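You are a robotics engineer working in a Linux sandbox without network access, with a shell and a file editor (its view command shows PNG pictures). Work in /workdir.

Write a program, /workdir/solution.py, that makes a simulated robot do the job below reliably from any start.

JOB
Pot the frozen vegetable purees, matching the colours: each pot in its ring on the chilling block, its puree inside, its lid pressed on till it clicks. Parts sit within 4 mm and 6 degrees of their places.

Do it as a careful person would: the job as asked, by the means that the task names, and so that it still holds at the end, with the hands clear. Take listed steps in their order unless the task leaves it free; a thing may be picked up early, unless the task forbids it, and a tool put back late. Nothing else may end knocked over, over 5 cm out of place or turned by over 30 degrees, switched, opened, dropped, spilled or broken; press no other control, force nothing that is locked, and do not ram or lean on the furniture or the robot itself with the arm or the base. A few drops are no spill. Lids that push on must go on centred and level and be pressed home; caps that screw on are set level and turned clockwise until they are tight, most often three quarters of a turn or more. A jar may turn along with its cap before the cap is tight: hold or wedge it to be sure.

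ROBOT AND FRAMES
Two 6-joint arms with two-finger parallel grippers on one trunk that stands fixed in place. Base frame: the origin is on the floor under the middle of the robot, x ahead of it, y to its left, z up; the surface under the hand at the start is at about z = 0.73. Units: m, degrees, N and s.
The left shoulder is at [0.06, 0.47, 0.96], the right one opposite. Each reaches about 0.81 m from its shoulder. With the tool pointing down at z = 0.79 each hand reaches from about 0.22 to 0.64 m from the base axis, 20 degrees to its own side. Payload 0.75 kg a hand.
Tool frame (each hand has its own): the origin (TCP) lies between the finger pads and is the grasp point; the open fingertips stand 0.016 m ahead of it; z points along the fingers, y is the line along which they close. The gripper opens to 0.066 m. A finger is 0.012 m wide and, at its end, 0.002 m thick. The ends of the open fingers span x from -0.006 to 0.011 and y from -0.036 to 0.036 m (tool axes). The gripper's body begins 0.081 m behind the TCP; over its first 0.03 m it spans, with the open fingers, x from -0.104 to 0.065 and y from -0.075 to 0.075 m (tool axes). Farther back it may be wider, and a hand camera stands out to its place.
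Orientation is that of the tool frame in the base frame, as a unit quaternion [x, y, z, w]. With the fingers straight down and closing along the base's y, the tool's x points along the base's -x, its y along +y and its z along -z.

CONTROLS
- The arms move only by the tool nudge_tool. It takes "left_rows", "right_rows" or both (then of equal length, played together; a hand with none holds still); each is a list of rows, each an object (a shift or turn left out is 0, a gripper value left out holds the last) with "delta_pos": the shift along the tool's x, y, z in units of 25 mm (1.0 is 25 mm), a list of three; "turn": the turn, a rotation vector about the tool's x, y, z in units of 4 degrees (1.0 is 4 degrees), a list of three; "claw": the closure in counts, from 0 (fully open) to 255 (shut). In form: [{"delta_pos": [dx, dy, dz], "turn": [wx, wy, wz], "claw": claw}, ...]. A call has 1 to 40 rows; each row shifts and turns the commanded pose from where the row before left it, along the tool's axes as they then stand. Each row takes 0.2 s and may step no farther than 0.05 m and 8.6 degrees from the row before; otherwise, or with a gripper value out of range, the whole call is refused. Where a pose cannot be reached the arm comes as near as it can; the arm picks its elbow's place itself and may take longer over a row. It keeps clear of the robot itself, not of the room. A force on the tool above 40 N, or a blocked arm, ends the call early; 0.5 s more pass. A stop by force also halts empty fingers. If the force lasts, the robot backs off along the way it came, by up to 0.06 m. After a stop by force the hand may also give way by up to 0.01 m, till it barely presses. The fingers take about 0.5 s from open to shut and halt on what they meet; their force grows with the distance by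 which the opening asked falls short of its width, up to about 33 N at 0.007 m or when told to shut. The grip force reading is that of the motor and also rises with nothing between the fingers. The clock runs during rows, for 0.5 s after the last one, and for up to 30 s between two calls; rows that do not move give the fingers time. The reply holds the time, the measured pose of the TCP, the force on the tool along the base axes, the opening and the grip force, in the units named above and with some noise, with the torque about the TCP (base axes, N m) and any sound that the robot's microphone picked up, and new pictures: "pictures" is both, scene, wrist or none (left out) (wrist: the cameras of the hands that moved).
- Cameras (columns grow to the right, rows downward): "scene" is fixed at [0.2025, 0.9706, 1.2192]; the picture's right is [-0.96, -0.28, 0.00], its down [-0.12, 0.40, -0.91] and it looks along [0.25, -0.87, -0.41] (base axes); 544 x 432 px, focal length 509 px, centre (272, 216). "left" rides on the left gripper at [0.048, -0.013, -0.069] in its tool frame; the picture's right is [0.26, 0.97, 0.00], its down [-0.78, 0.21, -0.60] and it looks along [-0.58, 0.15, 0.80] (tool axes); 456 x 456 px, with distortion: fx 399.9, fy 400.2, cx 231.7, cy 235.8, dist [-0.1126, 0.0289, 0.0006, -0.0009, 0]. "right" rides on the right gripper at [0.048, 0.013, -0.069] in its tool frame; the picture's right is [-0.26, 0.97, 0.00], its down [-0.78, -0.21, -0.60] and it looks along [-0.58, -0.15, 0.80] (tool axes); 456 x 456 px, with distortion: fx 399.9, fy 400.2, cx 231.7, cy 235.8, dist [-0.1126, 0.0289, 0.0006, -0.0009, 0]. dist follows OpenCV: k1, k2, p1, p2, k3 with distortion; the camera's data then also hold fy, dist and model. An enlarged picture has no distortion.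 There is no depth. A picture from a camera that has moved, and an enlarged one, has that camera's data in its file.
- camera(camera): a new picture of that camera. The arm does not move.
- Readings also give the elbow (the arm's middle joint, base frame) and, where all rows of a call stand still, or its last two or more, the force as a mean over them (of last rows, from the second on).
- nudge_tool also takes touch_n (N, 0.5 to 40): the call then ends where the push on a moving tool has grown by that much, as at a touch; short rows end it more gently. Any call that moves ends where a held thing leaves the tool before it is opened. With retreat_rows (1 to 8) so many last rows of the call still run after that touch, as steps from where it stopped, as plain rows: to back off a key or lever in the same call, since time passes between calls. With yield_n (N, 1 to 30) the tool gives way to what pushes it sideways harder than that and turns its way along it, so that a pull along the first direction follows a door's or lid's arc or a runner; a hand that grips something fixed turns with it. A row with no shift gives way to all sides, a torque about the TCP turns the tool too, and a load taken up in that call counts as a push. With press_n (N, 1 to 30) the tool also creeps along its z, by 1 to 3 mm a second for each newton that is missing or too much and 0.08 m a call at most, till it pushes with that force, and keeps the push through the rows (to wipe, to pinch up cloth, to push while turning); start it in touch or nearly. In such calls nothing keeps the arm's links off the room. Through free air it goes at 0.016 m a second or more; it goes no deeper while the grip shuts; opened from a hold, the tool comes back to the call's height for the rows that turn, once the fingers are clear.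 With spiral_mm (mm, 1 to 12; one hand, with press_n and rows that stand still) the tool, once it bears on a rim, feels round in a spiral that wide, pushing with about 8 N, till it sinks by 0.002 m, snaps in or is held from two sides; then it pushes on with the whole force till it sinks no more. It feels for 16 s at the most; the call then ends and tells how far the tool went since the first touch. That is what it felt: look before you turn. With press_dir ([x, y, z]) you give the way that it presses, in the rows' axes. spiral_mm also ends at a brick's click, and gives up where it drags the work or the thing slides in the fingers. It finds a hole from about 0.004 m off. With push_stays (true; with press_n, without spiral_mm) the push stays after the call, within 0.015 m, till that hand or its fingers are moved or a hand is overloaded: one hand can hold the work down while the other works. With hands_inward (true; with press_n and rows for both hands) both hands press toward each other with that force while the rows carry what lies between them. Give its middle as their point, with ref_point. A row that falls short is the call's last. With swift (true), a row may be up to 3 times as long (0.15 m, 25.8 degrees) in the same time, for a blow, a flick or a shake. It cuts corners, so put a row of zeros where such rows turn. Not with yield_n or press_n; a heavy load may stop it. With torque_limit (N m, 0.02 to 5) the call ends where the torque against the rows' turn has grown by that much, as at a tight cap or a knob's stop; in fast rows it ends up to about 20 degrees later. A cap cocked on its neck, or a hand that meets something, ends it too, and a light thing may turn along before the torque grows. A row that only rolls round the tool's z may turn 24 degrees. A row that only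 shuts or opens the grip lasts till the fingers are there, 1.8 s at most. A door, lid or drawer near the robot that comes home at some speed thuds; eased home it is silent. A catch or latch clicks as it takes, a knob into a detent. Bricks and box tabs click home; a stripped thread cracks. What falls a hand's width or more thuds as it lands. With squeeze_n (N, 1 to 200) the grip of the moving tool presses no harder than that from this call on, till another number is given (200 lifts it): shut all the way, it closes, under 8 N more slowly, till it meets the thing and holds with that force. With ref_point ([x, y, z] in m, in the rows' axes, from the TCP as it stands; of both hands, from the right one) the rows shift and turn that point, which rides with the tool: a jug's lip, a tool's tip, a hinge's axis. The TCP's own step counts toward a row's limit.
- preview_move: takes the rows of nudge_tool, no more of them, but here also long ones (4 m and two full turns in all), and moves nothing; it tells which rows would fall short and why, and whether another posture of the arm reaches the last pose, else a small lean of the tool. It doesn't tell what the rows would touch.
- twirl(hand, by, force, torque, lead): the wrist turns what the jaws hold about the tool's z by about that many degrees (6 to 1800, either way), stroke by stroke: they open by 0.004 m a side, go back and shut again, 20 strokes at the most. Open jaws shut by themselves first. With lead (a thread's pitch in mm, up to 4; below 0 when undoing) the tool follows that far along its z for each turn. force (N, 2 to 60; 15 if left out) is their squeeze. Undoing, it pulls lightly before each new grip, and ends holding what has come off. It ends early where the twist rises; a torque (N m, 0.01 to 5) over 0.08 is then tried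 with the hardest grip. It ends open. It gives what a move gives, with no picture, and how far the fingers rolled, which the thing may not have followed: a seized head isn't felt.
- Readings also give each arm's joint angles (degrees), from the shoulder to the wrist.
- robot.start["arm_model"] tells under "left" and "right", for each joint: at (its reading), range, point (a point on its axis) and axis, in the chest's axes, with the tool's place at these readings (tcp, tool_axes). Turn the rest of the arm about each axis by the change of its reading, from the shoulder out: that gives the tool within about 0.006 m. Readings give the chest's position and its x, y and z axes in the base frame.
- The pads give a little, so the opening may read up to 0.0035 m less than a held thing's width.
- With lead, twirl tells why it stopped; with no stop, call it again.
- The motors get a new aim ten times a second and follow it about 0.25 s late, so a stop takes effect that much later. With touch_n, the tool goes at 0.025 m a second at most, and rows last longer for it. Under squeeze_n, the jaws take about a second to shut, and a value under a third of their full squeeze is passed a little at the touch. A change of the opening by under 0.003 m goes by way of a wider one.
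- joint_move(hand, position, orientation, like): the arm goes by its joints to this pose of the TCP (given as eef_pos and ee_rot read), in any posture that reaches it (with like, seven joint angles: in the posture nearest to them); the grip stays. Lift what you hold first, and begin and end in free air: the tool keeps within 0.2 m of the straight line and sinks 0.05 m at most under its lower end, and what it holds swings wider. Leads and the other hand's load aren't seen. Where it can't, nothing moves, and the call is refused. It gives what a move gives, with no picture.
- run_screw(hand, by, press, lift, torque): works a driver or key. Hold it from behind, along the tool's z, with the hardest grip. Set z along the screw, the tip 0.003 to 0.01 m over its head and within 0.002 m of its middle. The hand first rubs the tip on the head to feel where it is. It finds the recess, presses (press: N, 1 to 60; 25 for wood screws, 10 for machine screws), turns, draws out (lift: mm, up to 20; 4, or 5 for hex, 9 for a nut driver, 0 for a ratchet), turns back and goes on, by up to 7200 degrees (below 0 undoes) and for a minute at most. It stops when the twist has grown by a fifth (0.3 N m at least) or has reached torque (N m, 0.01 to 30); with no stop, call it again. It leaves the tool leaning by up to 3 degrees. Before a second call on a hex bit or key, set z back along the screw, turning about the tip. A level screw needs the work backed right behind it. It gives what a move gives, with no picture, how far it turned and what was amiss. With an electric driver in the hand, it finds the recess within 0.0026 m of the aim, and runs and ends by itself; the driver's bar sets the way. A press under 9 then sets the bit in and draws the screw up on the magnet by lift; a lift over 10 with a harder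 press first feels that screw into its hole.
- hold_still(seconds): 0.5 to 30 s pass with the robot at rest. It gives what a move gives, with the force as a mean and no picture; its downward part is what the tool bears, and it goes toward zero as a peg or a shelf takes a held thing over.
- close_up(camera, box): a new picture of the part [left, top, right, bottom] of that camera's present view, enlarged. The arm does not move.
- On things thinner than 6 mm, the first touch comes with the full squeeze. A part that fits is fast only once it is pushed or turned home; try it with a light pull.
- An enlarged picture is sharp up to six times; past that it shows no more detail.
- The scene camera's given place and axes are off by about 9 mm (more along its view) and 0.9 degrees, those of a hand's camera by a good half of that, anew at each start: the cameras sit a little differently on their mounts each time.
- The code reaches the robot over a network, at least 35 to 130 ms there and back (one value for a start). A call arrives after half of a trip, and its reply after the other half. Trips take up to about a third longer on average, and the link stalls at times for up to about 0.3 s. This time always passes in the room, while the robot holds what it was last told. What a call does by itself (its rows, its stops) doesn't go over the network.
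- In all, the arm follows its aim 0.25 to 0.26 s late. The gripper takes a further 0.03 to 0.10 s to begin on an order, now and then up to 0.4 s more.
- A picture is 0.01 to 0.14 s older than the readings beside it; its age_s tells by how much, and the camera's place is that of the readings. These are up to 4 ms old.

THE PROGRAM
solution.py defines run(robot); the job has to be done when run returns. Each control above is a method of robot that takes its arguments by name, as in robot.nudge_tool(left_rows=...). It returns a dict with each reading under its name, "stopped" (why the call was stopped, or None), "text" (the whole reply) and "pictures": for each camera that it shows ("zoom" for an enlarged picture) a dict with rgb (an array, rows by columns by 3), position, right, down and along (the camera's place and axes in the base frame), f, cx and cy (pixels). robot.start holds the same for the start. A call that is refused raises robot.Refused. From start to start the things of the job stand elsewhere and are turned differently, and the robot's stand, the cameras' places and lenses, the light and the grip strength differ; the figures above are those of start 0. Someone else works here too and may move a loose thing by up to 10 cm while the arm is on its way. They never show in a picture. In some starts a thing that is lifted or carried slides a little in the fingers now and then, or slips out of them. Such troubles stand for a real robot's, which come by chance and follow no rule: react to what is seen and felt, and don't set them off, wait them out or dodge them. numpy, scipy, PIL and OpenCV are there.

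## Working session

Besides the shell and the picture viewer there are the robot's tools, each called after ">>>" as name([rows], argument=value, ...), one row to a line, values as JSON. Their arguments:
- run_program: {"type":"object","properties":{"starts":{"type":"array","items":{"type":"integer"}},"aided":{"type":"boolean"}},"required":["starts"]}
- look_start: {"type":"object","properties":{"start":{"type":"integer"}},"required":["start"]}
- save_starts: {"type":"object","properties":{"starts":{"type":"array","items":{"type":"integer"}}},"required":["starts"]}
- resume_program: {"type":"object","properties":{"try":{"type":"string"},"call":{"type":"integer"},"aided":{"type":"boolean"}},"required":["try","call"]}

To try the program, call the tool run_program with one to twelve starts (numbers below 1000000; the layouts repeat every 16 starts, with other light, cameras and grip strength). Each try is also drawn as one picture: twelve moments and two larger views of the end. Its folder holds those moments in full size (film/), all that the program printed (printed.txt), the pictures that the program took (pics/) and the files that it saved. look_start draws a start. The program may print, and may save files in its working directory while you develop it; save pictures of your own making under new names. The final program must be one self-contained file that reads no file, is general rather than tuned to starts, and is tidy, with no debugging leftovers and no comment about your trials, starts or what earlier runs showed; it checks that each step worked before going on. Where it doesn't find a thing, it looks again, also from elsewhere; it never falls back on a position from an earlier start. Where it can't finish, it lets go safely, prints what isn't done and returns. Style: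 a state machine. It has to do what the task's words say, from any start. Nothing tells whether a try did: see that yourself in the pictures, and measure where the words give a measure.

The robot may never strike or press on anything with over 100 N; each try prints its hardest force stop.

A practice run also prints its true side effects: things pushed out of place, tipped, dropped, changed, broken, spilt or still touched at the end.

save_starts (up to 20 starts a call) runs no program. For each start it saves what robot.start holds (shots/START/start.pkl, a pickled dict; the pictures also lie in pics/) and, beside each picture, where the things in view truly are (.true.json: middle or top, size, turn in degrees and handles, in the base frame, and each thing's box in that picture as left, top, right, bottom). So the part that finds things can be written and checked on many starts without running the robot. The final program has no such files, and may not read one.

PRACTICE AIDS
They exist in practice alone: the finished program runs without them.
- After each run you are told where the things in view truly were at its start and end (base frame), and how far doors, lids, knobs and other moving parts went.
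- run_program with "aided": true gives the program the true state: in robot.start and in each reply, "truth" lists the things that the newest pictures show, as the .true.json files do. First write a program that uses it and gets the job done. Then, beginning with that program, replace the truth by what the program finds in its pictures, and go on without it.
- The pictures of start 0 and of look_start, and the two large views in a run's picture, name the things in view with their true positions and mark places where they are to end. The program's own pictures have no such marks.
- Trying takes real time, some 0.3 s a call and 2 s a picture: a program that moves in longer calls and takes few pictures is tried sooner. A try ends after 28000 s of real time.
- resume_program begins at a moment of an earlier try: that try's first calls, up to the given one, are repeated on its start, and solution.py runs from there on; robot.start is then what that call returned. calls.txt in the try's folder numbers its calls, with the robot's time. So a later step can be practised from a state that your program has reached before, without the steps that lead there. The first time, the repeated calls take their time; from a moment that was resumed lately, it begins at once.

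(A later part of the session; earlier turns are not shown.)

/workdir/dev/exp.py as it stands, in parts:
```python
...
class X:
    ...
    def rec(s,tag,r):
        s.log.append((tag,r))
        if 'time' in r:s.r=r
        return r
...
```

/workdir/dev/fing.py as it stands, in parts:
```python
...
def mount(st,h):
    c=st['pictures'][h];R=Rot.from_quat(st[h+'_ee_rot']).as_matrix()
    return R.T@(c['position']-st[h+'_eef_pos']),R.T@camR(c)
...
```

```bash
mkdir -p /workdir/src; cd /workdir/src; cat > a_base.py <<'E'
"""Pots six frozen purees: each pot in its ring, its puree inside, its lid pressed on.

The hands work leaning outward with their cameras on top, so that each camera looks down between
its fingers. Every part is found and measured as a solid of revolution fitted to picture edges.
A part that no single arm can both fetch and deliver is set down between the arms and taken anew.
Units are metres and radians; poses are (position, rotation matrix) pairs in the base frame.
"""
from dataclasses import dataclass, field, replace
from itertools import product

import cv2
import numpy as np
from scipy.optimize import linear_sum_assignment
from scipy.spatial.transform import Rotation

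DEG = np.pi / 180
UP = np.array([0.0, 0.0, 1.0])

# ---------------------------------------------------------------- the work

TABLE_Z = 0.730
BOARD_Z = 0.739
BLOCK_Z = 0.750
WELL_FLOOR_Z = 0.736
BLOCK_HALF = np.array([0.125, 0.085])
RING_CENTRES = np.array([[x, y, 0.0] for y in (0.0421, -0.0421) for x in (0.0823, 0.0, -0.0823)])
RING_OUTER, RING_INNER = 0.0345, 0.0276
COLOURS = ("red", "green", "orange", "purple", "white", "yellow")  # in the instruction card's order
HUES = {"red": 0.0, "orange": 23.0, "yellow": 47.0, "green": 100.0, "purple": 288.0}


@dataclass(frozen=True)
class Shape:
    """A solid of revolution; heights count from its underside."""
    name: str
    radius: float
    height: float
    profile: tuple      # (radius, height) of the circles whose hull is its outline
    face: tuple         # (radius, height) of the circle that bounds it as seen from above
    grip_height: float  # where the lowest corner of the fingertips goes


POT = Shape("pot", 0.0255, 0.044, ((0.0235, 0.0), (0.0255, 0.003), (0.0255, 0.0425)), (0.0255, 0.0425), 0.028)
PUREE = Shape("puree", 0.0195, 0.031, ((0.017, 0.0), (0.0195, 0.005), (0.0195, 0.031)), (0.0195, 0.031), 0.021)
LID = Shape("lid", 0.029, 0.0155, ((0.029, 0.001), (0.029, 0.013), (0.027, 0.0155)), (0.029, 0.013), 0.005)
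SHAPES = (POT, PUREE, LID)
POT_BORE, POT_FLOOR = 0.0226, 0.003

# ---------------------------------------------------------------- the robot

SHOULDERS = {"left": np.array([0.06, 0.47, 0.96]), "right": np.array([0.06, -0.47, 0.96])}
UPPER_ARM, FOREARM, HAND_LENGTH, ELBOW_BEND = 0.3059, 0.300, 0.1998, 11.31 * DEG
FULL_OPENING = 0.066
# The edge of one finger as its camera sees it, in tool axes, with y counted from the pad.
FINGER_EDGE = np.array([[0.0144, 0.0171, -0.0189], [0.0075, 0.0016, 0.016], [0.0075, 0.0, 0.016],
                        [-0.0025, 0.0, 0.016], [-0.0185, 0.0044, -0.0289]])
FINGER_ROOT = np.array([[x, y, -0.050] for x in (0.028, -0.027) for y in (0.007, 0.028)])


# ---------------------------------------------------------------- geometry

def unit(v):
    return v / np.linalg.norm(v, axis=-1, keepdims=True)


def rotation(vector):
    return cv2.Rodrigues(np.array(vector, float))[0]


def rotation_vector(matrix):
    return Rotation.from_matrix(matrix).as_rotvec()


def about_y(a):
    c, s = np.cos(a), np.sin(a)
    return np.array([[c, 0, s], [0, 1, 0], [-s, 0, c]])


def about_z(a):
    c, s = np.cos(a), np.sin(a)
    return np.array([[c, -s, 0], [s, c, 0], [0, 0, 1]])


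def angle_between(a, b):
    return np.arctan2(np.linalg.norm(np.cross(a, b)), np.dot(a, b))


def swing(a, b):
    """The shortest rotation that takes direction a to direction b."""
    normal = np.cross(a, b)
    return rotation(normal / max(np.linalg.norm(normal), 1e-9) * angle_between(a, b))


def circle(radius, height=0.0, count=72):
    a = np.linspace(0, 2 * np.pi, count, endpoint=False)
    return np.column_stack([radius * np.cos(a), radius * np.sin(a), np.full(count, height)])


def flat_distance(a, b):
    return float(np.hypot(a[0] - b[0], a[1] - b[1]))


def leaning(heading, lean):
    """Tool axes for fingers that point down and, by `lean`, toward `heading`, with the camera on top."""
    return about_z(heading) @ about_y(-lean) @ np.diag([1.0, -1.0, -1.0])


# ---------------------------------------------------------------- kinematics

def bearing(side, point):
    offset = point - SHOULDERS[side]
    return np.arctan2(offset[1], offset[0])


def chain(side, q):
    """The six joint axes, a point on each, and the tool's pose, at joint angles q."""
    waist = about_z(q[0])
    shoulder = SHOULDERS[side]
    elbow = shoulder + waist @ about_y(q[1] + ELBOW_BEND) @ UP * UPPER_ARM
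    forearm = waist @ about_y(q[1] + q[2])
    wrist = elbow + forearm[:, 2] * FOREARM
    rolled = forearm @ about_z(q[3])
    tool = rolled @ about_y(q[4]) @ about_z(q[5])
    axes = np.array([UP, waist[:, 1], waist[:, 1], forearm[:, 2], rolled[:, 1], tool[:, 2]])
    return axes, np.array([shoulder, shoulder, elbow, wrist, wrist, wrist]), (wrist + HAND_LENGTH * tool[:, 2], tool)


def forward(side, q):
    return chain(side, q)[2]


def jacobian(side, q):
    axes, points, (tcp, _) = chain(side, q)
    return np.vstack([np.cross(axes, tcp - points).T, axes.T])


def arm_angles(out, up):
    """Shoulder and elbow angles that put the wrist so far out from and above the shoulder."""
    bend = np.arccos(np.clip((out ** 2 + up ** 2 - UPPER_ARM ** 2 - FOREARM ** 2) / (2 * UPPER_ARM * FOREARM), -1, 1))
    rise = np.arctan2(out, up) - np.arctan2(FOREARM * np.sin(bend), UPPER_ARM + FOREARM * np.cos(bend))
    return rise - ELBOW_BEND, bend + ELBOW_BEND


def inverse(side, pose):
    """Joint angles for a pose; beyond reach, the arm is stretched toward it."""
    position, tool = pose
    wrist = position - HAND_LENGTH * tool[:, 2] - SHOULDERS[side]
    waist = np.arctan2(wrist[1], wrist[0])
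    shoulder, elbow = arm_angles(np.hypot(wrist[0], wrist[1]), wrist[2])
    m = (about_z(waist) @ about_y(shoulder + elbow)).T @ tool
    return np.array([waist, shoulder, elbow, np.arctan2(m[1, 2], m[0, 2]),
                     np.arccos(np.clip(m[2, 2], -1, 1)), np.arctan2(m[2, 1], -m[2, 0])])


class Calibration:
    """Running estimate of where the block stands and of how both arms' readings differ from the truth.

    Each arm's error is linear in joint offsets, joint sag, and offsets of its hand and its base.
    """
    TERMS = 22
    UNMODELLED = np.diag(np.r_[[0.0004] * 3, [0.15 * DEG] * 3, [1e-6] * 3] ** 2)

    def __init__(self):
        self.state = np.zeros(2 * self.TERMS + 3)
        self.spread = np.eye(len(self.state))

    @property
    def block(self):
        return self.state[-3:]

    def release_block(self, guess):
        """Forgets the block's place and starts again from a rough (x, y, yaw)."""
        self.state[-3:] = guess
        self.spread[-3:], self.spread[:, -3:] = 0, 0
        self.spread[-3:, -3:] = np.diag([0.03 ** 2, 0.03 ** 2, (10 * DEG) ** 2])

    def sensitivity(self, side, reading):
        """The map from the state to the hand's shift, the hand's turn and the block's place."""
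        position, tool = reading
        joints = jacobian(side, inverse(side, reading))
        eye, zero = np.eye(3), np.zeros((3, 3))
        terms = np.hstack([joints * [0.012, 0.012, 0.012, 0.035, 0.035, 0.035], (joints * joints[2])[:, 1:5] * 0.02,
                           np.vstack([tool * 0.002, zero]), np.vstack([zero, tool * 0.015]),
                           np.vstack([eye * 0.003, zero]),
                           np.vstack([np.cross(eye, position - SHOULDERS[side]).T, eye]) * 0.006])
        matrix = np.zeros((9, len(self.state)))
        first = 0 if side == "left" else self.TERMS
        matrix[:6, first:first + self.TERMS] = terms
        matrix[6:, -3:] = eye
        return matrix

    def expect(self, side, reading):
        matrix = self.sensitivity(side, reading)
        return matrix @ self.state, matrix @ self.spread @ matrix.T + self.UNMODELLED

    def absorb(self, side, reading, fitted, fitted_spread):
        """Takes in a picture's fit that began from `expect`."""
        expected, spread = self.expect(side, reading)
        gain = np.linalg.solve(spread, self.sensitivity(side, reading) @ self.spread).T
        self.state = self.state + gain @ (fitted - expected)
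        self.spread = self.spread - gain @ (spread - fitted_spread) @ gain.T

    def true_pose(self, side, reading):
        error = self.sensitivity(side, reading) @ self.state
        return reading[0] + error[:3], rotation(error[3:6]) @ reading[1]

    def reading_for(self, side, pose):
        reading = pose
        for _ in range(3):
            error = self.sensitivity(side, reading) @ self.state
            reading = pose[0] - error[:3], rotation(-error[3:6]) @ pose[1]
        return reading
E
cat > b_view.py <<'E'


# ---------------------------------------------------------------- pictures

class Lens:
    """Turns one camera's pictures into pinhole pictures."""
    MARGIN = 20

    def __init__(self, picture):
        height, width = picture["rgb"].shape[:2]
        given = np.array([[picture["f"], 0, picture["cx"]], [0, picture.get("fy", picture["f"]), picture["cy"]], [0, 0, 1]])
        self.matrix = given + [[0, 0, self.MARGIN], [0, 0, self.MARGIN], [0, 0, 0]]
        size = (width + 2 * self.MARGIN, height + 2 * self.MARGIN)
        distortion = np.array(picture.get("dist", np.zeros(5)), float)
        self.maps = cv2.initUndistortRectifyMap(given, distortion, None, self.matrix, size, cv2.CV_32FC1)
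        u, v = self.maps
        self.valid = ((u > 2) & (u < width - 3) & (v > 2) & (v < height - 3)).astype(np.uint8)

    def straighten(self, rgb):
        return cv2.remap(np.asarray(rgb, np.float32), *self.maps, cv2.INTER_LINEAR, borderMode=cv2.BORDER_REPLICATE)

    def pixels(self, points):
        """Pixels of points given in camera axes."""
        depth = np.maximum(points[..., 2:], 0.002)
        return points[..., :2] / depth * np.diag(self.matrix)[:2] + self.matrix[:2, 2]


def sample(image, pixels, interpolation=cv2.INTER_LINEAR):
    grid = np.asarray(pixels, np.float32)
    if grid.ndim == 2:
        return sample(image, grid[:, None], interpolation)[:, 0]
    return cv2.remap(image, grid, None, interpolation, borderMode=cv2.BORDER_CONSTANT)


def opponent(rgb):
    """Brightness and two colour differences, the latter stressed since shadows hardly change them."""
    return cv2.transform(rgb, np.array([[0.33, 0.34, 0.33], [1.0, -1.0, 0.0], [0.5, 0.5, -1.0]], np.float32))


def finger_points(points, opening):
    """Points of one finger, for both fingers."""
    shifted = points + [0, opening / 2, 0]
    return shifted, shifted * [1, -1, 1]


class View:
    """A hand camera's picture, where it was taken from, and which of its pixels nothing hides."""

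    def __init__(self, rgb, lens, mount, side, reading, pose, opening):
        self.lens, self.mount, self.side, self.reading, self.opening = lens, mount, side, reading, opening
        self.rgb = cv2.GaussianBlur(lens.straighten(rgb), (0, 0), 0.7)
        self.channels = opponent(self.rgb)
        self.set_pose(pose)
        self.clear = lens.valid.copy()
        for finger in finger_points(np.vstack([FINGER_EDGE, FINGER_ROOT]), opening):
            self.hide(finger @ pose[1].T + pose[0])
        steps = np.linalg.norm(self.channels[::3, 1:] - self.channels[::3, :-1], axis=2)
        self.grain = max(float(np.median(steps[self.clear[::3, 1:] > 0])), 0.5)

    def set_pose(self, pose):
        self.pose = pose
        self.eye, self.axes = pose[0] + pose[1] @ self.mount[0], pose[1] @ self.mount[1]

    def pixels(self, points):
        return self.lens.pixels((points - self.eye) @ self.axes)

    def hide(self, points, margin=3):
        """Marks the convex body with these corners as being in the way."""
        ahead = points[(points - self.eye) @ self.axes[:, 2] > 0.002]
        if len(ahead) >= 3:
            hull = cv2.convexHull(np.clip(self.pixels(ahead), -2e4, 2e4).round().astype(np.int32))
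            cv2.fillConvexPoly(self.clear, hull, 0)
            cv2.polylines(self.clear, [hull], True, 0, 2 * margin)

    def without(self, bodies):
        """A copy in which these convex bodies are hidden as well."""
        other = copy(self)
        other.clear = self.clear.copy()
        for points in bodies:
            other.hide(points)
        return other

    def shows(self, pixels):
        return sample(self.clear, pixels, cv2.INTER_NEAREST) > 0

    def colours(self, points):
        pixels = self.pixels(points)
        return sample(self.rgb, pixels)[self.shows(pixels)]

    def edges(self, pixels, normals, reach):
        """Offset along each normal of the clearest edge within `reach` pixels, and its strength in grains."""
        offsets = np.arange(-reach - 1.0, reach + 1.01, 0.5)
        along = normals[:, ::-1] * [1, -1]
        line = pixels[:, None] + offsets[None, :, None] * normals[:, None]
        profile = sum(sample(self.channels, line + shift * along[:, None]) for shift in (-1.5, 0, 1.5)) / 3
        slope = np.linalg.norm(profile[:, 2:] - profile[:, :-2], axis=2)
        inner = slope[:, 1:-1]
        peaks = (inner >= slope[:, :-2]) & (inner > slope[:, 2:]) & self.shows(line[:, 2:-2])
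        best = np.argmax(peaks * inner / (1 + (offsets[2:-2] / reach) ** 2), axis=1)
        rows = np.arange(len(best))
        before, top, after = slope[rows, best], slope[rows, best + 1], slope[rows, best + 2]
        found = offsets[best + 2] + 0.25 * (before - after) / np.minimum(before - 2 * top + after, -1e-6)
        return np.clip(found, -reach, reach), peaks[rows, best] * top / self.grain


@dataclass
class Fit:
    values: np.ndarray
    spread: np.ndarray
    support: dict   # per curve: the share of its visible points that lie on an edge
    seen: dict      # per curve: the share of its points that are visible


def fit_edges(views, curves, placement, prior, spread, reaches, start=None):
    """Adjusts parameters until a body's curves lie on picture edges.

    `placement(view, values)` gives the body's (rotation, shift) into camera axes, and
    `curves(view, rotation, shift)` its visible curves by name, each as (points, tangents) in body axes.
    """
    values = np.array(prior if start is None else start, float)
    stiffness = np.linalg.inv(spread)
    steps = np.eye(len(values)) * 1e-5
    information, support, seen = stiffness, {}, {}

    def pixels_at(view, trial, points):
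        turn, shift = placement(view, trial)
        return view.lens.pixels(points @ turn.T + shift)

    for reach in reaches:
        rows, gaps, weights, tally = [], [], [], {}
        for view in views:
            named = curves(view, *placement(view, values))
            names = np.concatenate([[name] * len(points) for name, (points, _) in named.items()])
            points, tangents = (np.vstack(part) for part in zip(*named.values()))
            pixels = pixels_at(view, values, points)
            visible = view.shows(pixels)
            on_edge = np.zeros(len(points), bool)
            if visible.any():
                points, tangents, pixels = points[visible], tangents[visible], pixels[visible]
                normals = unit(pixels_at(view, values, points + 1e-5 * tangents) - pixels + 1e-12)[:, ::-1] * [1, -1]
                gap, strength = view.edges(pixels, normals, reach)
                rows.append(np.column_stack([((pixels_at(view, values + step, points) - pixels) * normals).sum(1) / 1e-5
                                             for step in steps]))
                gaps.append(gap)
                weights.append(strength ** 2 / (strength ** 2 + 4.0))
                on_edge[visible] = (strength > 1.5) & (np.abs(gap) < 1.0)
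            for name in named:
                mine = names == name
                tally[name] = tally.get(name, 0) + np.array([mine.sum(), visible[mine].sum(), on_edge[mine].sum()])
        support = {name: hits / max(shown, 1) for name, (_, shown, hits) in tally.items()}
        seen = {name: shown / max(total, 1) for name, (total, shown, _) in tally.items()}
        if not rows:
            break
        slope, gap, weight = np.vstack(rows), np.concatenate(gaps), np.concatenate(weights)
        change = np.zeros(len(values))
        for width in (0.5, 0.3, 0.2):
            trust = weight / (1 + ((gap - slope @ change) / max(width * reach, 0.5)) ** 2)
            information = stiffness + slope.T @ (slope * trust[:, None])
            change = np.linalg.solve(information, slope.T @ (trust * gap) + stiffness @ (prior - values))
        values = values + change
    return Fit(values, np.linalg.inv(information), support, seen)


def polyline(corners, spacing):
    """Points and tangents along straight pieces, sparing the corners."""
    points, tangents = [], []
    for a, b in zip(corners[:-1], corners[1:]):
        count = int(np.linalg.norm(b - a) / spacing)
        points.append(a + np.outer((np.arange(count) + 0.5) / max(count, 1), b - a))
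        tangents.append(np.tile(unit(b - a), (count, 1)))
    return np.vstack(points), np.vstack(tangents)


def round_curve(radius, height, count=72):
    points = circle(radius, height, count)
    return points, unit(np.cross(UP, points))


def locate_camera(views, given):
    """The camera's true mount, from the outline of the fingers in pictures taken at one opening."""
    fingers = [polyline(edge, 0.0012) for edge in finger_points(FINGER_EDGE, views[0].opening)]
    points, tangents = (np.vstack(part) for part in zip(*fingers))
    lens = views[0].lens
    bare = [copy(view) for view in views]
    for view in bare:
        view.clear = lens.valid
    pixels = lens.pixels((points - given[0]) @ given[1])
    outward = unit(lens.pixels((points + 1e-5 * tangents - given[0]) @ given[1]) - pixels)[:, ::-1] * [1, -1]
    outward[len(points) // 2:] *= -1
    outward *= -np.sign(outward[len(points) // 2 - 1, 0])
    light = cv2.GaussianBlur(np.log(np.mean([view.rgb.max(2) for view in views], axis=0) + 15), (0, 0), 2)
    across, deep = np.arange(-0.016, 0.0161, 0.001), np.arange(-0.030, 0.0301, 0.002)
    best = (-np.inf, None)
    for depth in deep:
        shifts = np.array(list(product(across, across, [depth])))
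        trial = lens.pixels(((points - given[0]) @ given[1])[None] - shifts[:, None])
        outside, inside = trial + 4 * outward, trial - 4 * outward
        shown = sample(lens.valid, outside, cv2.INTER_NEAREST) * sample(lens.valid, inside, cv2.INTER_NEAREST)
        score = (np.clip(sample(light, outside) - sample(light, inside), -0.6, 0.6) * shown).sum(1)
        if score.max() > best[0]:
            best = score.max(), given[1] @ shifts[score.argmax()]

    def placement(_, values):
        axes = rotation(values[3:]) @ given[1]
        return axes.T, -axes.T @ (given[0] + values[:3])

    fit = fit_edges(bare, lambda *_: {"fingers": (points, tangents)}, placement, np.zeros(6),
                    np.diag([0.01 ** 2] * 3 + [(0.3 * DEG) ** 2] * 3), (8, 5, 3, 2, 2), np.r_[best[1], 0, 0, 0])
    return (given[0] + fit.values[:3], rotation(fit.values[3:]) @ given[1]), fit.support["fingers"]
E
sed -i 's/^from dataclasses import dataclass, field, replace/from copy import copy\nfrom dataclasses import dataclass, field, replace/' a_base.py
cat > d_hand.py <<'E'


# ---------------------------------------------------------------- one arm

class Trouble(Exception):
    """A step did not work out; the job looks at the scene again before it goes on."""


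def reading_of(reply, side):
    return np.array(reply[f"{side}_eef_pos"], float), Rotation.from_quat(reply[f"{side}_ee_rot"]).as_matrix()


def claw_for(opening):
    return int(np.clip(round(255 * (1 - opening / FULL_OPENING)), 0, 255))


class Hand:
    """One arm with its gripper and camera. Poses going in and out are true poses.

    Friction lets each joint rest anywhere in a band around its command. The hand keeps track of the
    command and of both ends of each band, and leads every joint by the end it is moving toward.
    """
    ROW_SHIFT, ROW_TURN = 0.045, 8.0 * DEG
    STUCK_BELOW = np.array([0.025, 0.025, 0.04, 0.2, 0.1, 0.3]) * DEG

    def __init__(self, robot, side, calibration):
        self.robot, self.side, self.calibration = robot, side, calibration
        self.outward = 1.0 if side == "left" else -1.0
        self.reply = robot.start
        picture = robot.start["pictures"][side]
        self.lens = Lens(picture)
        position, tool = self.reading
        axes = Rotation.from_matrix(np.column_stack([picture["right"], picture["down"], picture["along"]])).as_matrix()
        self.mount = tool.T @ (np.array(picture["position"]) - position), tool.T @ axes
        self.command = self.reading
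        self.band_shift = np.zeros((2, 6))
        self.sounds = ""

    @property
    def reading(self):
        return reading_of(self.reply, self.side)

    @property
    def pose(self):
        return self.calibration.true_pose(self.side, self.reading)

    @property
    def joints(self):
        return inverse(self.side, self.reading)

    @property
    def opening(self):
        return float(self.reply[f"{self.side}_opening"])

    def joints_for(self, pose):
        return inverse(self.side, self.calibration.reading_for(self.side, pose))

    def band(self, q):
        """Joint angle minus command, for joints that are rising (first row) and falling (second row)."""
        reach = flat_distance(forward(self.side, q)[0], SHOULDERS[self.side])
        return np.array([[-0.28, 0.9 * reach, 0.0, -0.25, -0.1, -0.4],
                         [0.28, 3.3 * reach, 1.1, 0.25, 0.3, 0.4]]) * DEG + self.band_shift

    def view(self, picture):
        return View(picture["rgb"], self.lens, self.mount, self.side, self.reading, self.pose, self.opening)

    def look(self):
        return self.view(self.robot.camera(camera=self.side)["pictures"][self.side])

    def send(self, rows, **options):
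        """Plays rows; returns why they were stopped, if they were."""
        self.reply = self.robot.nudge_tool(**{f"{self.side}_rows": rows}, **options)
        if self.reply["stopped"]:
            self.recentre()
        return self.reply["stopped"]

    def recentre(self):
        """Takes the command to be wherever it would hold the arm as it stands."""
        q = self.joints
        self.command = forward(self.side, q - self.band(q).mean(axis=0))
        self.band_shift[:] = 0

    def rows_through(self, commands):
        rows = []
        for q in commands:
            position, tool = forward(self.side, q)
            shift, turn = position - self.command[0], rotation_vector(self.command[1].T @ tool)
            count = int(max(np.linalg.norm(shift) / self.ROW_SHIFT, np.linalg.norm(turn) / self.ROW_TURN)) + 1
            for k in range(count):
                axes = self.command[1] @ rotation(turn * k / count)
                rows.append({"delta_pos": (axes.T @ shift / count / 0.025).tolist(),
                             "turn": (turn / count / (4 * DEG)).tolist()})
            self.command = position, tool
        return rows

    def follow(self, path, opening=None, rest=1, learn=True):
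        """Takes the joints through a list of angles, leading each by its friction."""
        before = self.joints
        reached, command = before.copy(), inverse(self.side, self.command)
        heading, run = np.zeros(6), np.zeros(6)
        commands = []
        for q in path:
            moves = np.abs(q - reached) > self.STUCK_BELOW
            now = np.where(moves, np.sign(q - reached), heading)
            run = np.where(now == heading, run, 0) + moves * np.abs(q - reached)
            heading, reached = now, np.where(moves, q, reached)
            rising, falling = self.band(q)
            command = np.where(moves, q - np.where(heading > 0, rising, falling), command)
            commands.append(command)
        rows = self.rows_through(commands) + [{} for _ in range(rest)]
        if opening is not None:
            rows[0]["claw"] = claw_for(opening)
        for first in range(0, len(rows), 40):
            stopped = self.send(rows[first:first + 40])
            if stopped:
                return stopped
        if learn:
            q = self.joints
            lag, band = q - command, self.band(q)
            for end, direction in enumerate((1, -1)):
                surprise = lag - band[end]
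                slid = (run > 1.0 * DEG) | ((q - before) * direction > 3 * self.STUCK_BELOW)
                held_back = surprise * direction < 0
                self.band_shift[end] += surprise * (heading == direction) * (slid | held_back)
        return None

    def travel(self, pose, opening=None):
        """A long move through free air, swinging about the shoulder."""
        def spread_out(q):
            wrist = chain(self.side, q)[1][3] - SHOULDERS[self.side]
            return np.array([q[0], np.hypot(wrist[0], wrist[1]), wrist[2], q[3], q[1] + q[2] + q[4], q[5]])

        def gather(v):
            shoulder, elbow = arm_angles(v[1], v[2])
            return np.array([v[0], shoulder, elbow, v[3], v[4] - shoulder - elbow, v[5]])

        a, b = spread_out(self.joints), spread_out(self.joints_for(pose))
        count = int(np.max(np.abs(b - a) / [3.5 * DEG, 0.03, 0.03, 6 * DEG, 5 * DEG, 6 * DEG])) + 3
        return self.follow([gather(a + (b - a) * t) for t in eased(count)], opening)

    def glide(self, pose, step=0.015, opening=None, learn=True):
        """A straight move, by about `step` a row."""
        start, end = self.reading, self.calibration.reading_for(self.side, pose)
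        shift, turn = end[0] - start[0], rotation_vector(end[1] @ start[1].T)
        count = int(max(np.linalg.norm(shift) / step, np.linalg.norm(turn) / (4 * DEG))) + 2
        path = [inverse(self.side, (start[0] + t * shift, rotation(t * turn) @ start[1])) for t in eased(count)]
        return self.follow(path, opening, learn=learn)

    def settle(self, pose, tolerance=0.0007, tries=4):
        """Small corrections in free air, until the tool is within `tolerance` of the pose's place."""
        for _ in range(tries):
            if np.linalg.norm(self.pose[0] - pose[0]) < tolerance:
                break
            now, goal = self.pose[1], pose[1]
            turned = np.linalg.norm(rotation_vector(now.T @ goal)) > 0.8 * DEG
            q = self.joints_for(pose) if turned else self.joints
            if not turned:
                q[:3] += np.linalg.solve(jacobian(self.side, q)[:3, :3], pose[0] - self.pose[0])
            self.follow([q])

    def jump(self, pose):
        """A move by the robot's own joint motion, after which the command is known exactly."""
        reading = self.calibration.reading_for(self.side, pose)
        q = inverse(self.side, reading) / DEG
        like = [-self.outward * q[0], q[1], 0.0, q[2], -self.outward * q[3], q[4], -self.outward * q[5]]
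        self.reply = self.robot.joint_move(hand=self.side, position=reading[0].tolist(), like=[float(a) for a in like],
                                           orientation=Rotation.from_matrix(reading[1]).as_quat().tolist())
        self.command = reading
        self.band_shift[:] = 0

    def set_fingers(self, opening, **options):
        self.send([{"claw": claw_for(opening)}, {}], **options)


def eased(count):
    """Shares of a move done after each of `count` rows, with a gentle start and end."""
    t = np.arange(1, count + 1) / count
    return t - 0.7 * np.sin(2 * np.pi * t) / (2 * np.pi)
E
cd /workdir; cat > dev/rec.py <<'E'
"""development only: records every call of a try"""
import pickle, traceback, time
class Rec:
    def __init__(s,robot):
        s._r=robot;s.start=robot.start;s.Refused=robot.Refused;s.log=[('start',{},robot.start)]
    def __getattr__(s,name):
        f=getattr(s._r,name)
        def g(**k):
            r=f(**k);s.log.append((name,k,r));return r
        return g
def recorded(fn):
    def run(robot):
        import builtins
        r=Rec(robot);t=time.time();pr=builtins.print
        builtins.print=lambda *a,**k:pr('[%d]'%(len(r.log)-1),*a,**k,flush=True)
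        try: fn(r)
        finally:
            builtins.print=pr
            pickle.dump(r.log,open('log.pkl','wb'));print('real %.0f s, cpu %.0f s'%(time.time()-t,time.process_time()))
    return run
E
cat > build.sh <<'E'
#!/bin/bash
# build.sh            -> final file;  build.sh dev [extra.py] -> with recording (and another run())
cd /workdir; cat src/[a-z]_*.py > dev/lib.py
cp dev/lib.py solution.py
if [ "$1" = dev ]; then
  [ -n "$2" ] && cat "$2" >> solution.py
  cat dev/rec.py | sed 1d >> solution.py; echo "run = recorded(run)" >> solution.py
fi
python3 -m py_compile solution.py
E
chmod +x build.sh
cat > dev/x_survey.py <<'E'

np.set_printoptions(precision=2,suppress=True,linewidth=200)
def run(robot):
    cal=Calibration();H={s:Hand(robot,s,cal) for s in SHOULDERS}
    def at(h,d,az,z,dl=20,lean=34):
        a=az*DEG*h.outward
        return SHOULDERS[h.side]*[1,1,0]+[d*np.cos(a),d*np.sin(a),z],leaning(a+dl*DEG*h.outward,lean*DEG)
    for h in H.values(): h.jump(at(h,.40,-5,1.0))
    rng=np.random.default_rng(0)
    for h in H.values():
        for d,az,z,dl in [(.40,-5,1.0,20),(.60,0,1.0,20),(.60,-22,1.0,20),(.58,-48,1.0,20),(.60,-47,.89,20),(.42,-62,1.0,20),(.38,-33,1.0,20)]:
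            h.travel(at(h,d,az,z,dl));h.look()
        if abs(robot.start['pictures']['scene']['position'][0]-0.2)<0.03:
          for k in range(8):
            P=at(h,rng.uniform(.45,.70),rng.uniform(-45,0),.88,rng.uniform(15,40),38)
            h.travel(P);e=[(h.pose[0]-P[0])*1000]
            for dz in (0,-0.04,-0.02):
                P=(P[0]+[0,0,dz]+(rng.normal(size=3)*.002 if dz>-.03 else 0),P[1]);h.glide(P);e=[(h.pose[0]-P[0])*1000]
                for i in range(3):
                    h.settle(P,0.0005,1);e.append((h.pose[0]-P[0])*1000)
                print('servo',dz,*e,np.degrees(rotation_vector(h.pose[1]@P[1].T)))
            h.glide((P[0]+[0,0,.06],P[1]))
            print('   band',h.band_shift.ravel()/DEG)
        h.travel(at(h,.40,-5,1.0))
E
./build.sh dev dev/x_survey.py
```

```text
(no output)
```

>>> run_program(starts=[0])

```text
start 0: the program ran to its end; ended at 326 s after 244 calls; force stops 0; side effects: none; picture: runs/006_start0/film.png
truly, at the start (base frame, m): chilling block middle [0.53, 0.0, 0.74], turned -90.0 degrees; orange freezer pot middle [0.632, 0.284, 0.761], turned 42.0 degrees; frozen carrot puree middle [0.4, 0.077, 0.745], turned 176.0 degrees; green freezer pot middle [0.754, 0.276, 0.752], turned 87.0 degrees; frozen pea puree middle [0.595, -0.341, 0.754], turned 99.0 degrees; red freezer pot middle [0.599, 0.197, 0.761], turned -46.0 degrees; frozen tomato puree middle [0.418, 0.227, 0.754], turned 103.0 degrees; yellow freezer pot middle [0.565, 0.383, 0.761], turned -5.0 degrees; frozen pumpkin puree middle [0.493, 0.484, 0.745], turned -127.0 degrees; white freezer pot middle [0.682, 0.457, 0.757], turned -99.0 degrees; frozen potato puree middle [0.503, -0.422, 0.754], turned 104.0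 degrees; purple freezer pot middle [0.374, 0.324, 0.757], turned 33.0 degrees; frozen beetroot puree middle [0.323, 0.006, 0.745], turned -178.0 degrees; orange pot lid middle [0.669, -0.468, 0.742], turned 18.0 degrees; green pot lid middle [0.398, -0.15, 0.743], turned 175.0 degrees; red pot lid middle [0.537, -0.179, 0.747], turned -24.0 degrees
truly, at the end (base frame, m): chilling block middle [0.53, 0.0, 0.74], turned -90.0 degrees; orange freezer pot middle [0.632, 0.284, 0.761], turned 42.0 degrees; frozen carrot puree middle [0.4, 0.077, 0.745], turned 176.0 degrees; green freezer pot middle [0.754, 0.276, 0.752], turned 87.0 degrees; frozen pea puree middle [0.595, -0.341, 0.754], turned 99.0 degrees; red freezer pot middle [0.599, 0.197, 0.761], turned -46.0 degrees; frozen tomato puree middle [0.418, 0.227, 0.754], turned 103.0 degrees; yellow freezer pot middle [0.565, 0.383, 0.761], turned -5.0 degrees; frozen pumpkin puree middle [0.493, 0.484, 0.745], turned -127.0 degrees; white freezer pot middle [0.682, 0.457, 0.757], turned -99.0 degrees; frozen potato puree middle [0.503, -0.422, 0.754], turned 104.0 degrees; purple freezer pot middle [0.374, 0.324, 0.757], turned 33.0 degrees; frozen beetroot puree middle [0.323, 0.006, 0.745], turned -178.0 degrees; orange pot lid middle [0.669, -0.468, 0.742], turned 18.0 degrees; green pot lid middle [0.398, -0.15, 0.743], turned 175.0 degrees; red pot lid middle [0.537, -0.179, 0.747], turned -24.0 degrees
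]
[170] servo -0.04 [-0.59 -0.01  0.27] [ 0.21 -0.71 -0.43] [-0.39 -0.11  2.37] [-0.19  0.39  1.37] [ 0.09 -0.38 -0.25]
[173] servo -0.02 [ 1.71 -0.47 -0.85] [ 1.31 -0.57 -1.15] [-0.09 -0.27 -0.05] [-0.09 -0.27 -0.05] [ 0.4  -0.27 -0.02]
[174]    band [ 0.09 -0.13  0.15  0.09  0.2   0.26  0.11  0.   -0.05 -0.17 -0.44 -0.09]
[179] servo 0 [-0.68 -1.35 -0.07] [ 0.72  0.25 -0.57] [0.32 0.85 0.63] [ 0.32 -2.05 -0.07] [-0.21 -0.07  0.13]
[183] servo -0.04 [2.52 0.25 4.03] [-0.58 -0.55 -0.87] [-1.18 -1.05 -1.37] [-0.78  0.25 -0.97] [0.15 0.05 0.13]
[187] servo -0.02 [-0.23  1.3  -0.21] [-1.03  0.7  -2.61] [-1.93 -0.6  -2.71] [1.07 0.1  1.89] [ 0.31 -0.17 -0.31]
[188]    band [ 0.05 -0.17  0.8   0.19  0.26  0.46  0.11  0.19 -0.26 -0.06 -0.2   0.15]
[193] servo 0 [-0.85  0.03 -0.42] [-0.95 -0.87 -0.92] [-0.15  1.63 -0.12] [ 0.25  0.53 -0.12] [-0.1   0.08  0.25]
[197] servo -0.04 [-0.25  0.03 -1.82] [-1.35  0.03 -2.02] [1.85 0.83 1.68] [ 1.35 -0.27  2.18] [ 0.09 -0.35 -0.16]
[201] servo -0.02 [ 0.61 -0.48  1.19] [ 0.01 -0.98 -0.41] [-0.99 -0.48 -1.11] [-0.59  1.12  0.39] [-0.26  0.26  0.44]
[202]    band [-0.06 -0.01 -0.02  0.87  0.13 -0.26  0.02 -0.05 -0.25  0.3  -0.38 -0.73]
[207] servo 0 [-0.29 -1.82 -0.38] [-0.19  1.48 -0.08] [ 1.01 -2.62  0.72] [-1.49  0.48 -0.78] [-0.08  0.05 -0.45]
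[211] servo -0.04 [-0.49  0.38  0.82] [-0.49 -0.12 -0.68] [ 0.51 -0.22  1.52] [ 1.11 -1.42  0.82] [ 0.37 -0.25 -0.42]
[215] servo -0.02 [-1.78  0.43 -0.62] [-1.88  0.83 -3.02] [-0.78 -0.47 -2.02] [1.02 0.03 1.78] [ 0.27 -0.09  0.28]
[216]    band [ 0.09 -0.1   0.65 -0.25  0.14  2.57  0.08 -0.01 -0.17 -2.03 -0.02  0.26]
[221] servo 0 [-2.23  3.1  -0.56] [0.27 0.   1.24] [ 1.07 -1.6   0.74] [-0.03 -0.4   0.44] [-0.52 -0.34  0.48]
[225] servo -0.04 [ 0.37  0.1  -0.36] [ 0.27  0.3  -2.26] [ 0.27  0.2  -2.16] [-0.73 -0.7  -0.86] [-0.11  0.13 -0.21]
[229] servo -0.02 [2.63 3.19 2.6 ] [-0.67 -1.31 -3.2 ] [-0.27 -0.51 -0.7 ] [2.83 3.39 6.6 ] [ 0.85 -0.72  0.2 ]
[230]    band [ 0.06  0.29 -0.46  0.27 -0.4  -0.11  0.01 -0.14  0.52 -0.    0.45  0.09]
[235] servo 0 [ 0.73 -0.66  3.  ] [-1.67 -0.36  0.3 ] [-0.67  0.34 -0.2 ] [-0.17  0.74 -0.  ] [-0.16  0.31  0.08]
[238] servo -0.04 [1.53 1.14 1.2 ] [0.53 1.84 0.4 ] [ 0.33 -0.06 -0.1 ] [ 0.33 -0.06 -0.1 ] [ 0.44 -0.07 -0.42]
[242] servo -0.02 [-1.24  1.28 -1.58] [0.76 1.58 1.32] [-2.04 -0.72 -1.18] [-1.54 -1.12 -0.98] [ 0.53  0.03 -0.29]
[243]    band [ 0.1  -0.28  0.71  0.04 -0.05  0.52  0.14 -0.04 -0.   -0.18 -0.13 -0.14]
real 189 s, cpu 2 s
```

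```bash
cd /workdir; d=$(ls -d runs/*_start0 | tail -1); head -32 $d/printed.txt | cut -c1-170
```

```text
[21] servo 0 [ 0.93 -0.07 -0.22] [-2.47  2.23 -5.52] [ 0.73 -0.27  1.88] [ 0.13 -0.27  0.38] [ 0.13 -0.28 -0.26]
[24] servo -0.04 [ 2.03 -1.27  1.18] [ 0.33  0.13 -1.92] [-0.07  0.23  0.28] [-0.07  0.23  0.28] [-0.32 -0.07  0.06]
[28] servo -0.02 [1.52 0.24 1.48] [ 1.22 -0.66  0.78] [ 0.62 -1.06  0.48] [0.72 0.74 0.48] [0.08 0.13 0.07]
[29]    band [ 0.01  0.08 -0.32 -0.16  0.68  0.63  0.04  0.31 -0.58 -0.77  0.37 -0.08]
[34] servo 0 [-0.28 -0.51 -0.81] [-0.78 -0.21 -0.91] [-1.28 -0.11 -1.21] [ 0.82 -0.61  0.59] [-0.51 -0.5   0.06]
[38] servo -0.04 [-1.08  0.79  0.29] [-2.48  0.29 -4.71] [-0.88  0.19  1.69] [-0.08 -1.31  0.69] [-0.04  0.11 -0.  ]
[42] servo -0.02 [ 2.89 -1.13  3.72] [2.09 0.87 1.82] [-1.21  1.57 -3.38] [ 3.39 -0.43  4.02] [-0.33 -0.52 -0.11]
[43]    band [-0.03  0.14 -0.5  -0.12  0.11 -0.08 -0.01  0.35 -0.11 -0.18  0.17 -0.06]
[48] servo 0 [-0.02 -0.53  1.6 ] [ 0.28 -0.13  0.7 ] [-0.22  0.47 -1.  ] [-1.22  1.07 -1.6 ] [-0.05  0.04  0.54]
[52] servo -0.04 [ 2.28 -0.43  2.8 ] [-0.12 -1.33 -0.3 ] [-0.82 -0.83 -1.3 ] [-1.32 -0.03 -1.7 ] [-0.32  0.18  0.32]
[56] servo -0.02 [ 1.17 -0.72 -0.02] [ 1.77 -1.02  0.78] [0.37 0.58 0.48] [ 0.27  1.18 -0.12] [ 0.07  0.03 -0.14]
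[57]    band [-0.02  0.12 -0.04 -1.26  0.33  1.    0.06  0.23 -0.35 -1.18 -0.07  1.03]
[61] servo 0 [ 0.01 -0.02 -2.28] [-0.99  0.38 -2.38] [-0.29  0.38 -0.08] [-0.29  0.38 -0.08] [-0.33  0.31 -0.05]
[65] servo -0.04 [1.21 0.38 8.72] [0.11 0.08 0.92] [0.11 0.18 0.62] [0.31 0.08 0.12] [-0.2  -0.04  0.09]
[69] servo -0.02 [ 0.12  0.25 -1.89] [-0.98  1.55 -2.09] [ 0.42 -0.85 -1.49] [0.22 0.35 0.91] [-0.09 -0.02 -0.23]
[70]    band [-0.04  0.72 -0.85 -0.23 -0.15 -0.42 -0.14  0.05  0.31  0.03  0.26  0.23]
[75] servo 0 [1.71 0.26 3.87] [-1.79  1.16 -0.63] [-0.89 -0.14  0.67] [1.11 0.06 2.97] [ 0.32  0.2  -0.17]
[79] servo -0.04 [1.81 0.06 0.77] [-0.19 -0.54 -1.13] [-0.89  1.96 -1.43] [0.01 1.06 0.77] [ 0.07 -0.36 -0.09]
[83] servo -0.02 [-0.19 -1.51 -0.26] [ 0.31  0.59 -0.06] [0.21 0.49 0.24] [0.11 0.29 0.34] [-0.26 -0.01  0.23]
[84]    band [-0.1   0.2  -0.1   0.48  0.36 -0.36 -0.21  0.3  -0.34 -0.28 -0.14 -0.79]
[88] servo 0 [ 2.27  2.   -0.81] [ 0.67 -0.9   0.39] [ 0.17 -0.1   0.19] [ 0.17 -0.1   0.19] [ 0.26 -0.22 -0.44]
[92] servo -0.04 [-0.93 -1.5   1.39] [-1.53 -1.   -2.91] [-1.13  0.8   0.49] [-0.43 -0.3  -4.01] [ 0.13  0.4  -0.37]
[95] servo -0.02 [ 0.89 -0.79  2.77] [ 0.39 -0.49  2.17] [-0.01 -0.49 -0.03] [-0.01 -0.49 -0.03] [ 0.02  0.3  -0.04]
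[96]    band [-0.05  0.3  -0.46 -0.31 -0.21  0.14  0.02  0.1  -0.53 -0.53  0.2   0.05]
[99] servo 0 [-0.05  1.79  0.52] [-0.45  0.09 -0.18] [-0.45  0.09 -0.18] [-0.45  0.09 -0.18] [0.41 0.07 0.22]
[103] servo -0.04 [-0.65  0.69  0.22] [-0.95  1.09 -2.68] [ 1.65  0.59 -0.28] [ 0.55 -0.81  1.52] [-0.43 -0.36  0.06]
[107] servo -0.02 [ 0.83 -0.17  0.64] [-1.27 -0.47 -0.66] [ 0.43  0.43 -0.06] [ 0.63 -0.87  0.04] [-0.47 -0.1  -0.08]
[108]    band [-0.03  0.18 -0.04  0.12 -0.3   0.09  0.04  0.23 -0.2  -0.36 -0.5  -0.12]
[111] servo 0 [-0.84  1.01 -0.67] [-0.44  0.01 -0.07] [-0.44  0.01 -0.07] [-0.44  0.01 -0.07] [ 0.28 -0.03  0.34]
[115] servo -0.04 [ 0.26 -0.79  1.63] [-0.84  0.71 -2.07] [ 0.86  0.41 -0.17] [0.86 0.21 0.13] [-0.3   0.19  0.26]
[119] servo -0.02 [-1.53 -2.4   0.47] [-0.83 -0.7  -0.93] [0.87 1.4  0.87] [-0.63  1.2  -1.13] [-0.41  0.3   0.59]
[120]    band [-0.    0.22 -0.09  0.18  0.18  0.46  0.06  0.3  -0.34 -0.62 -0.21 -0.36]
```

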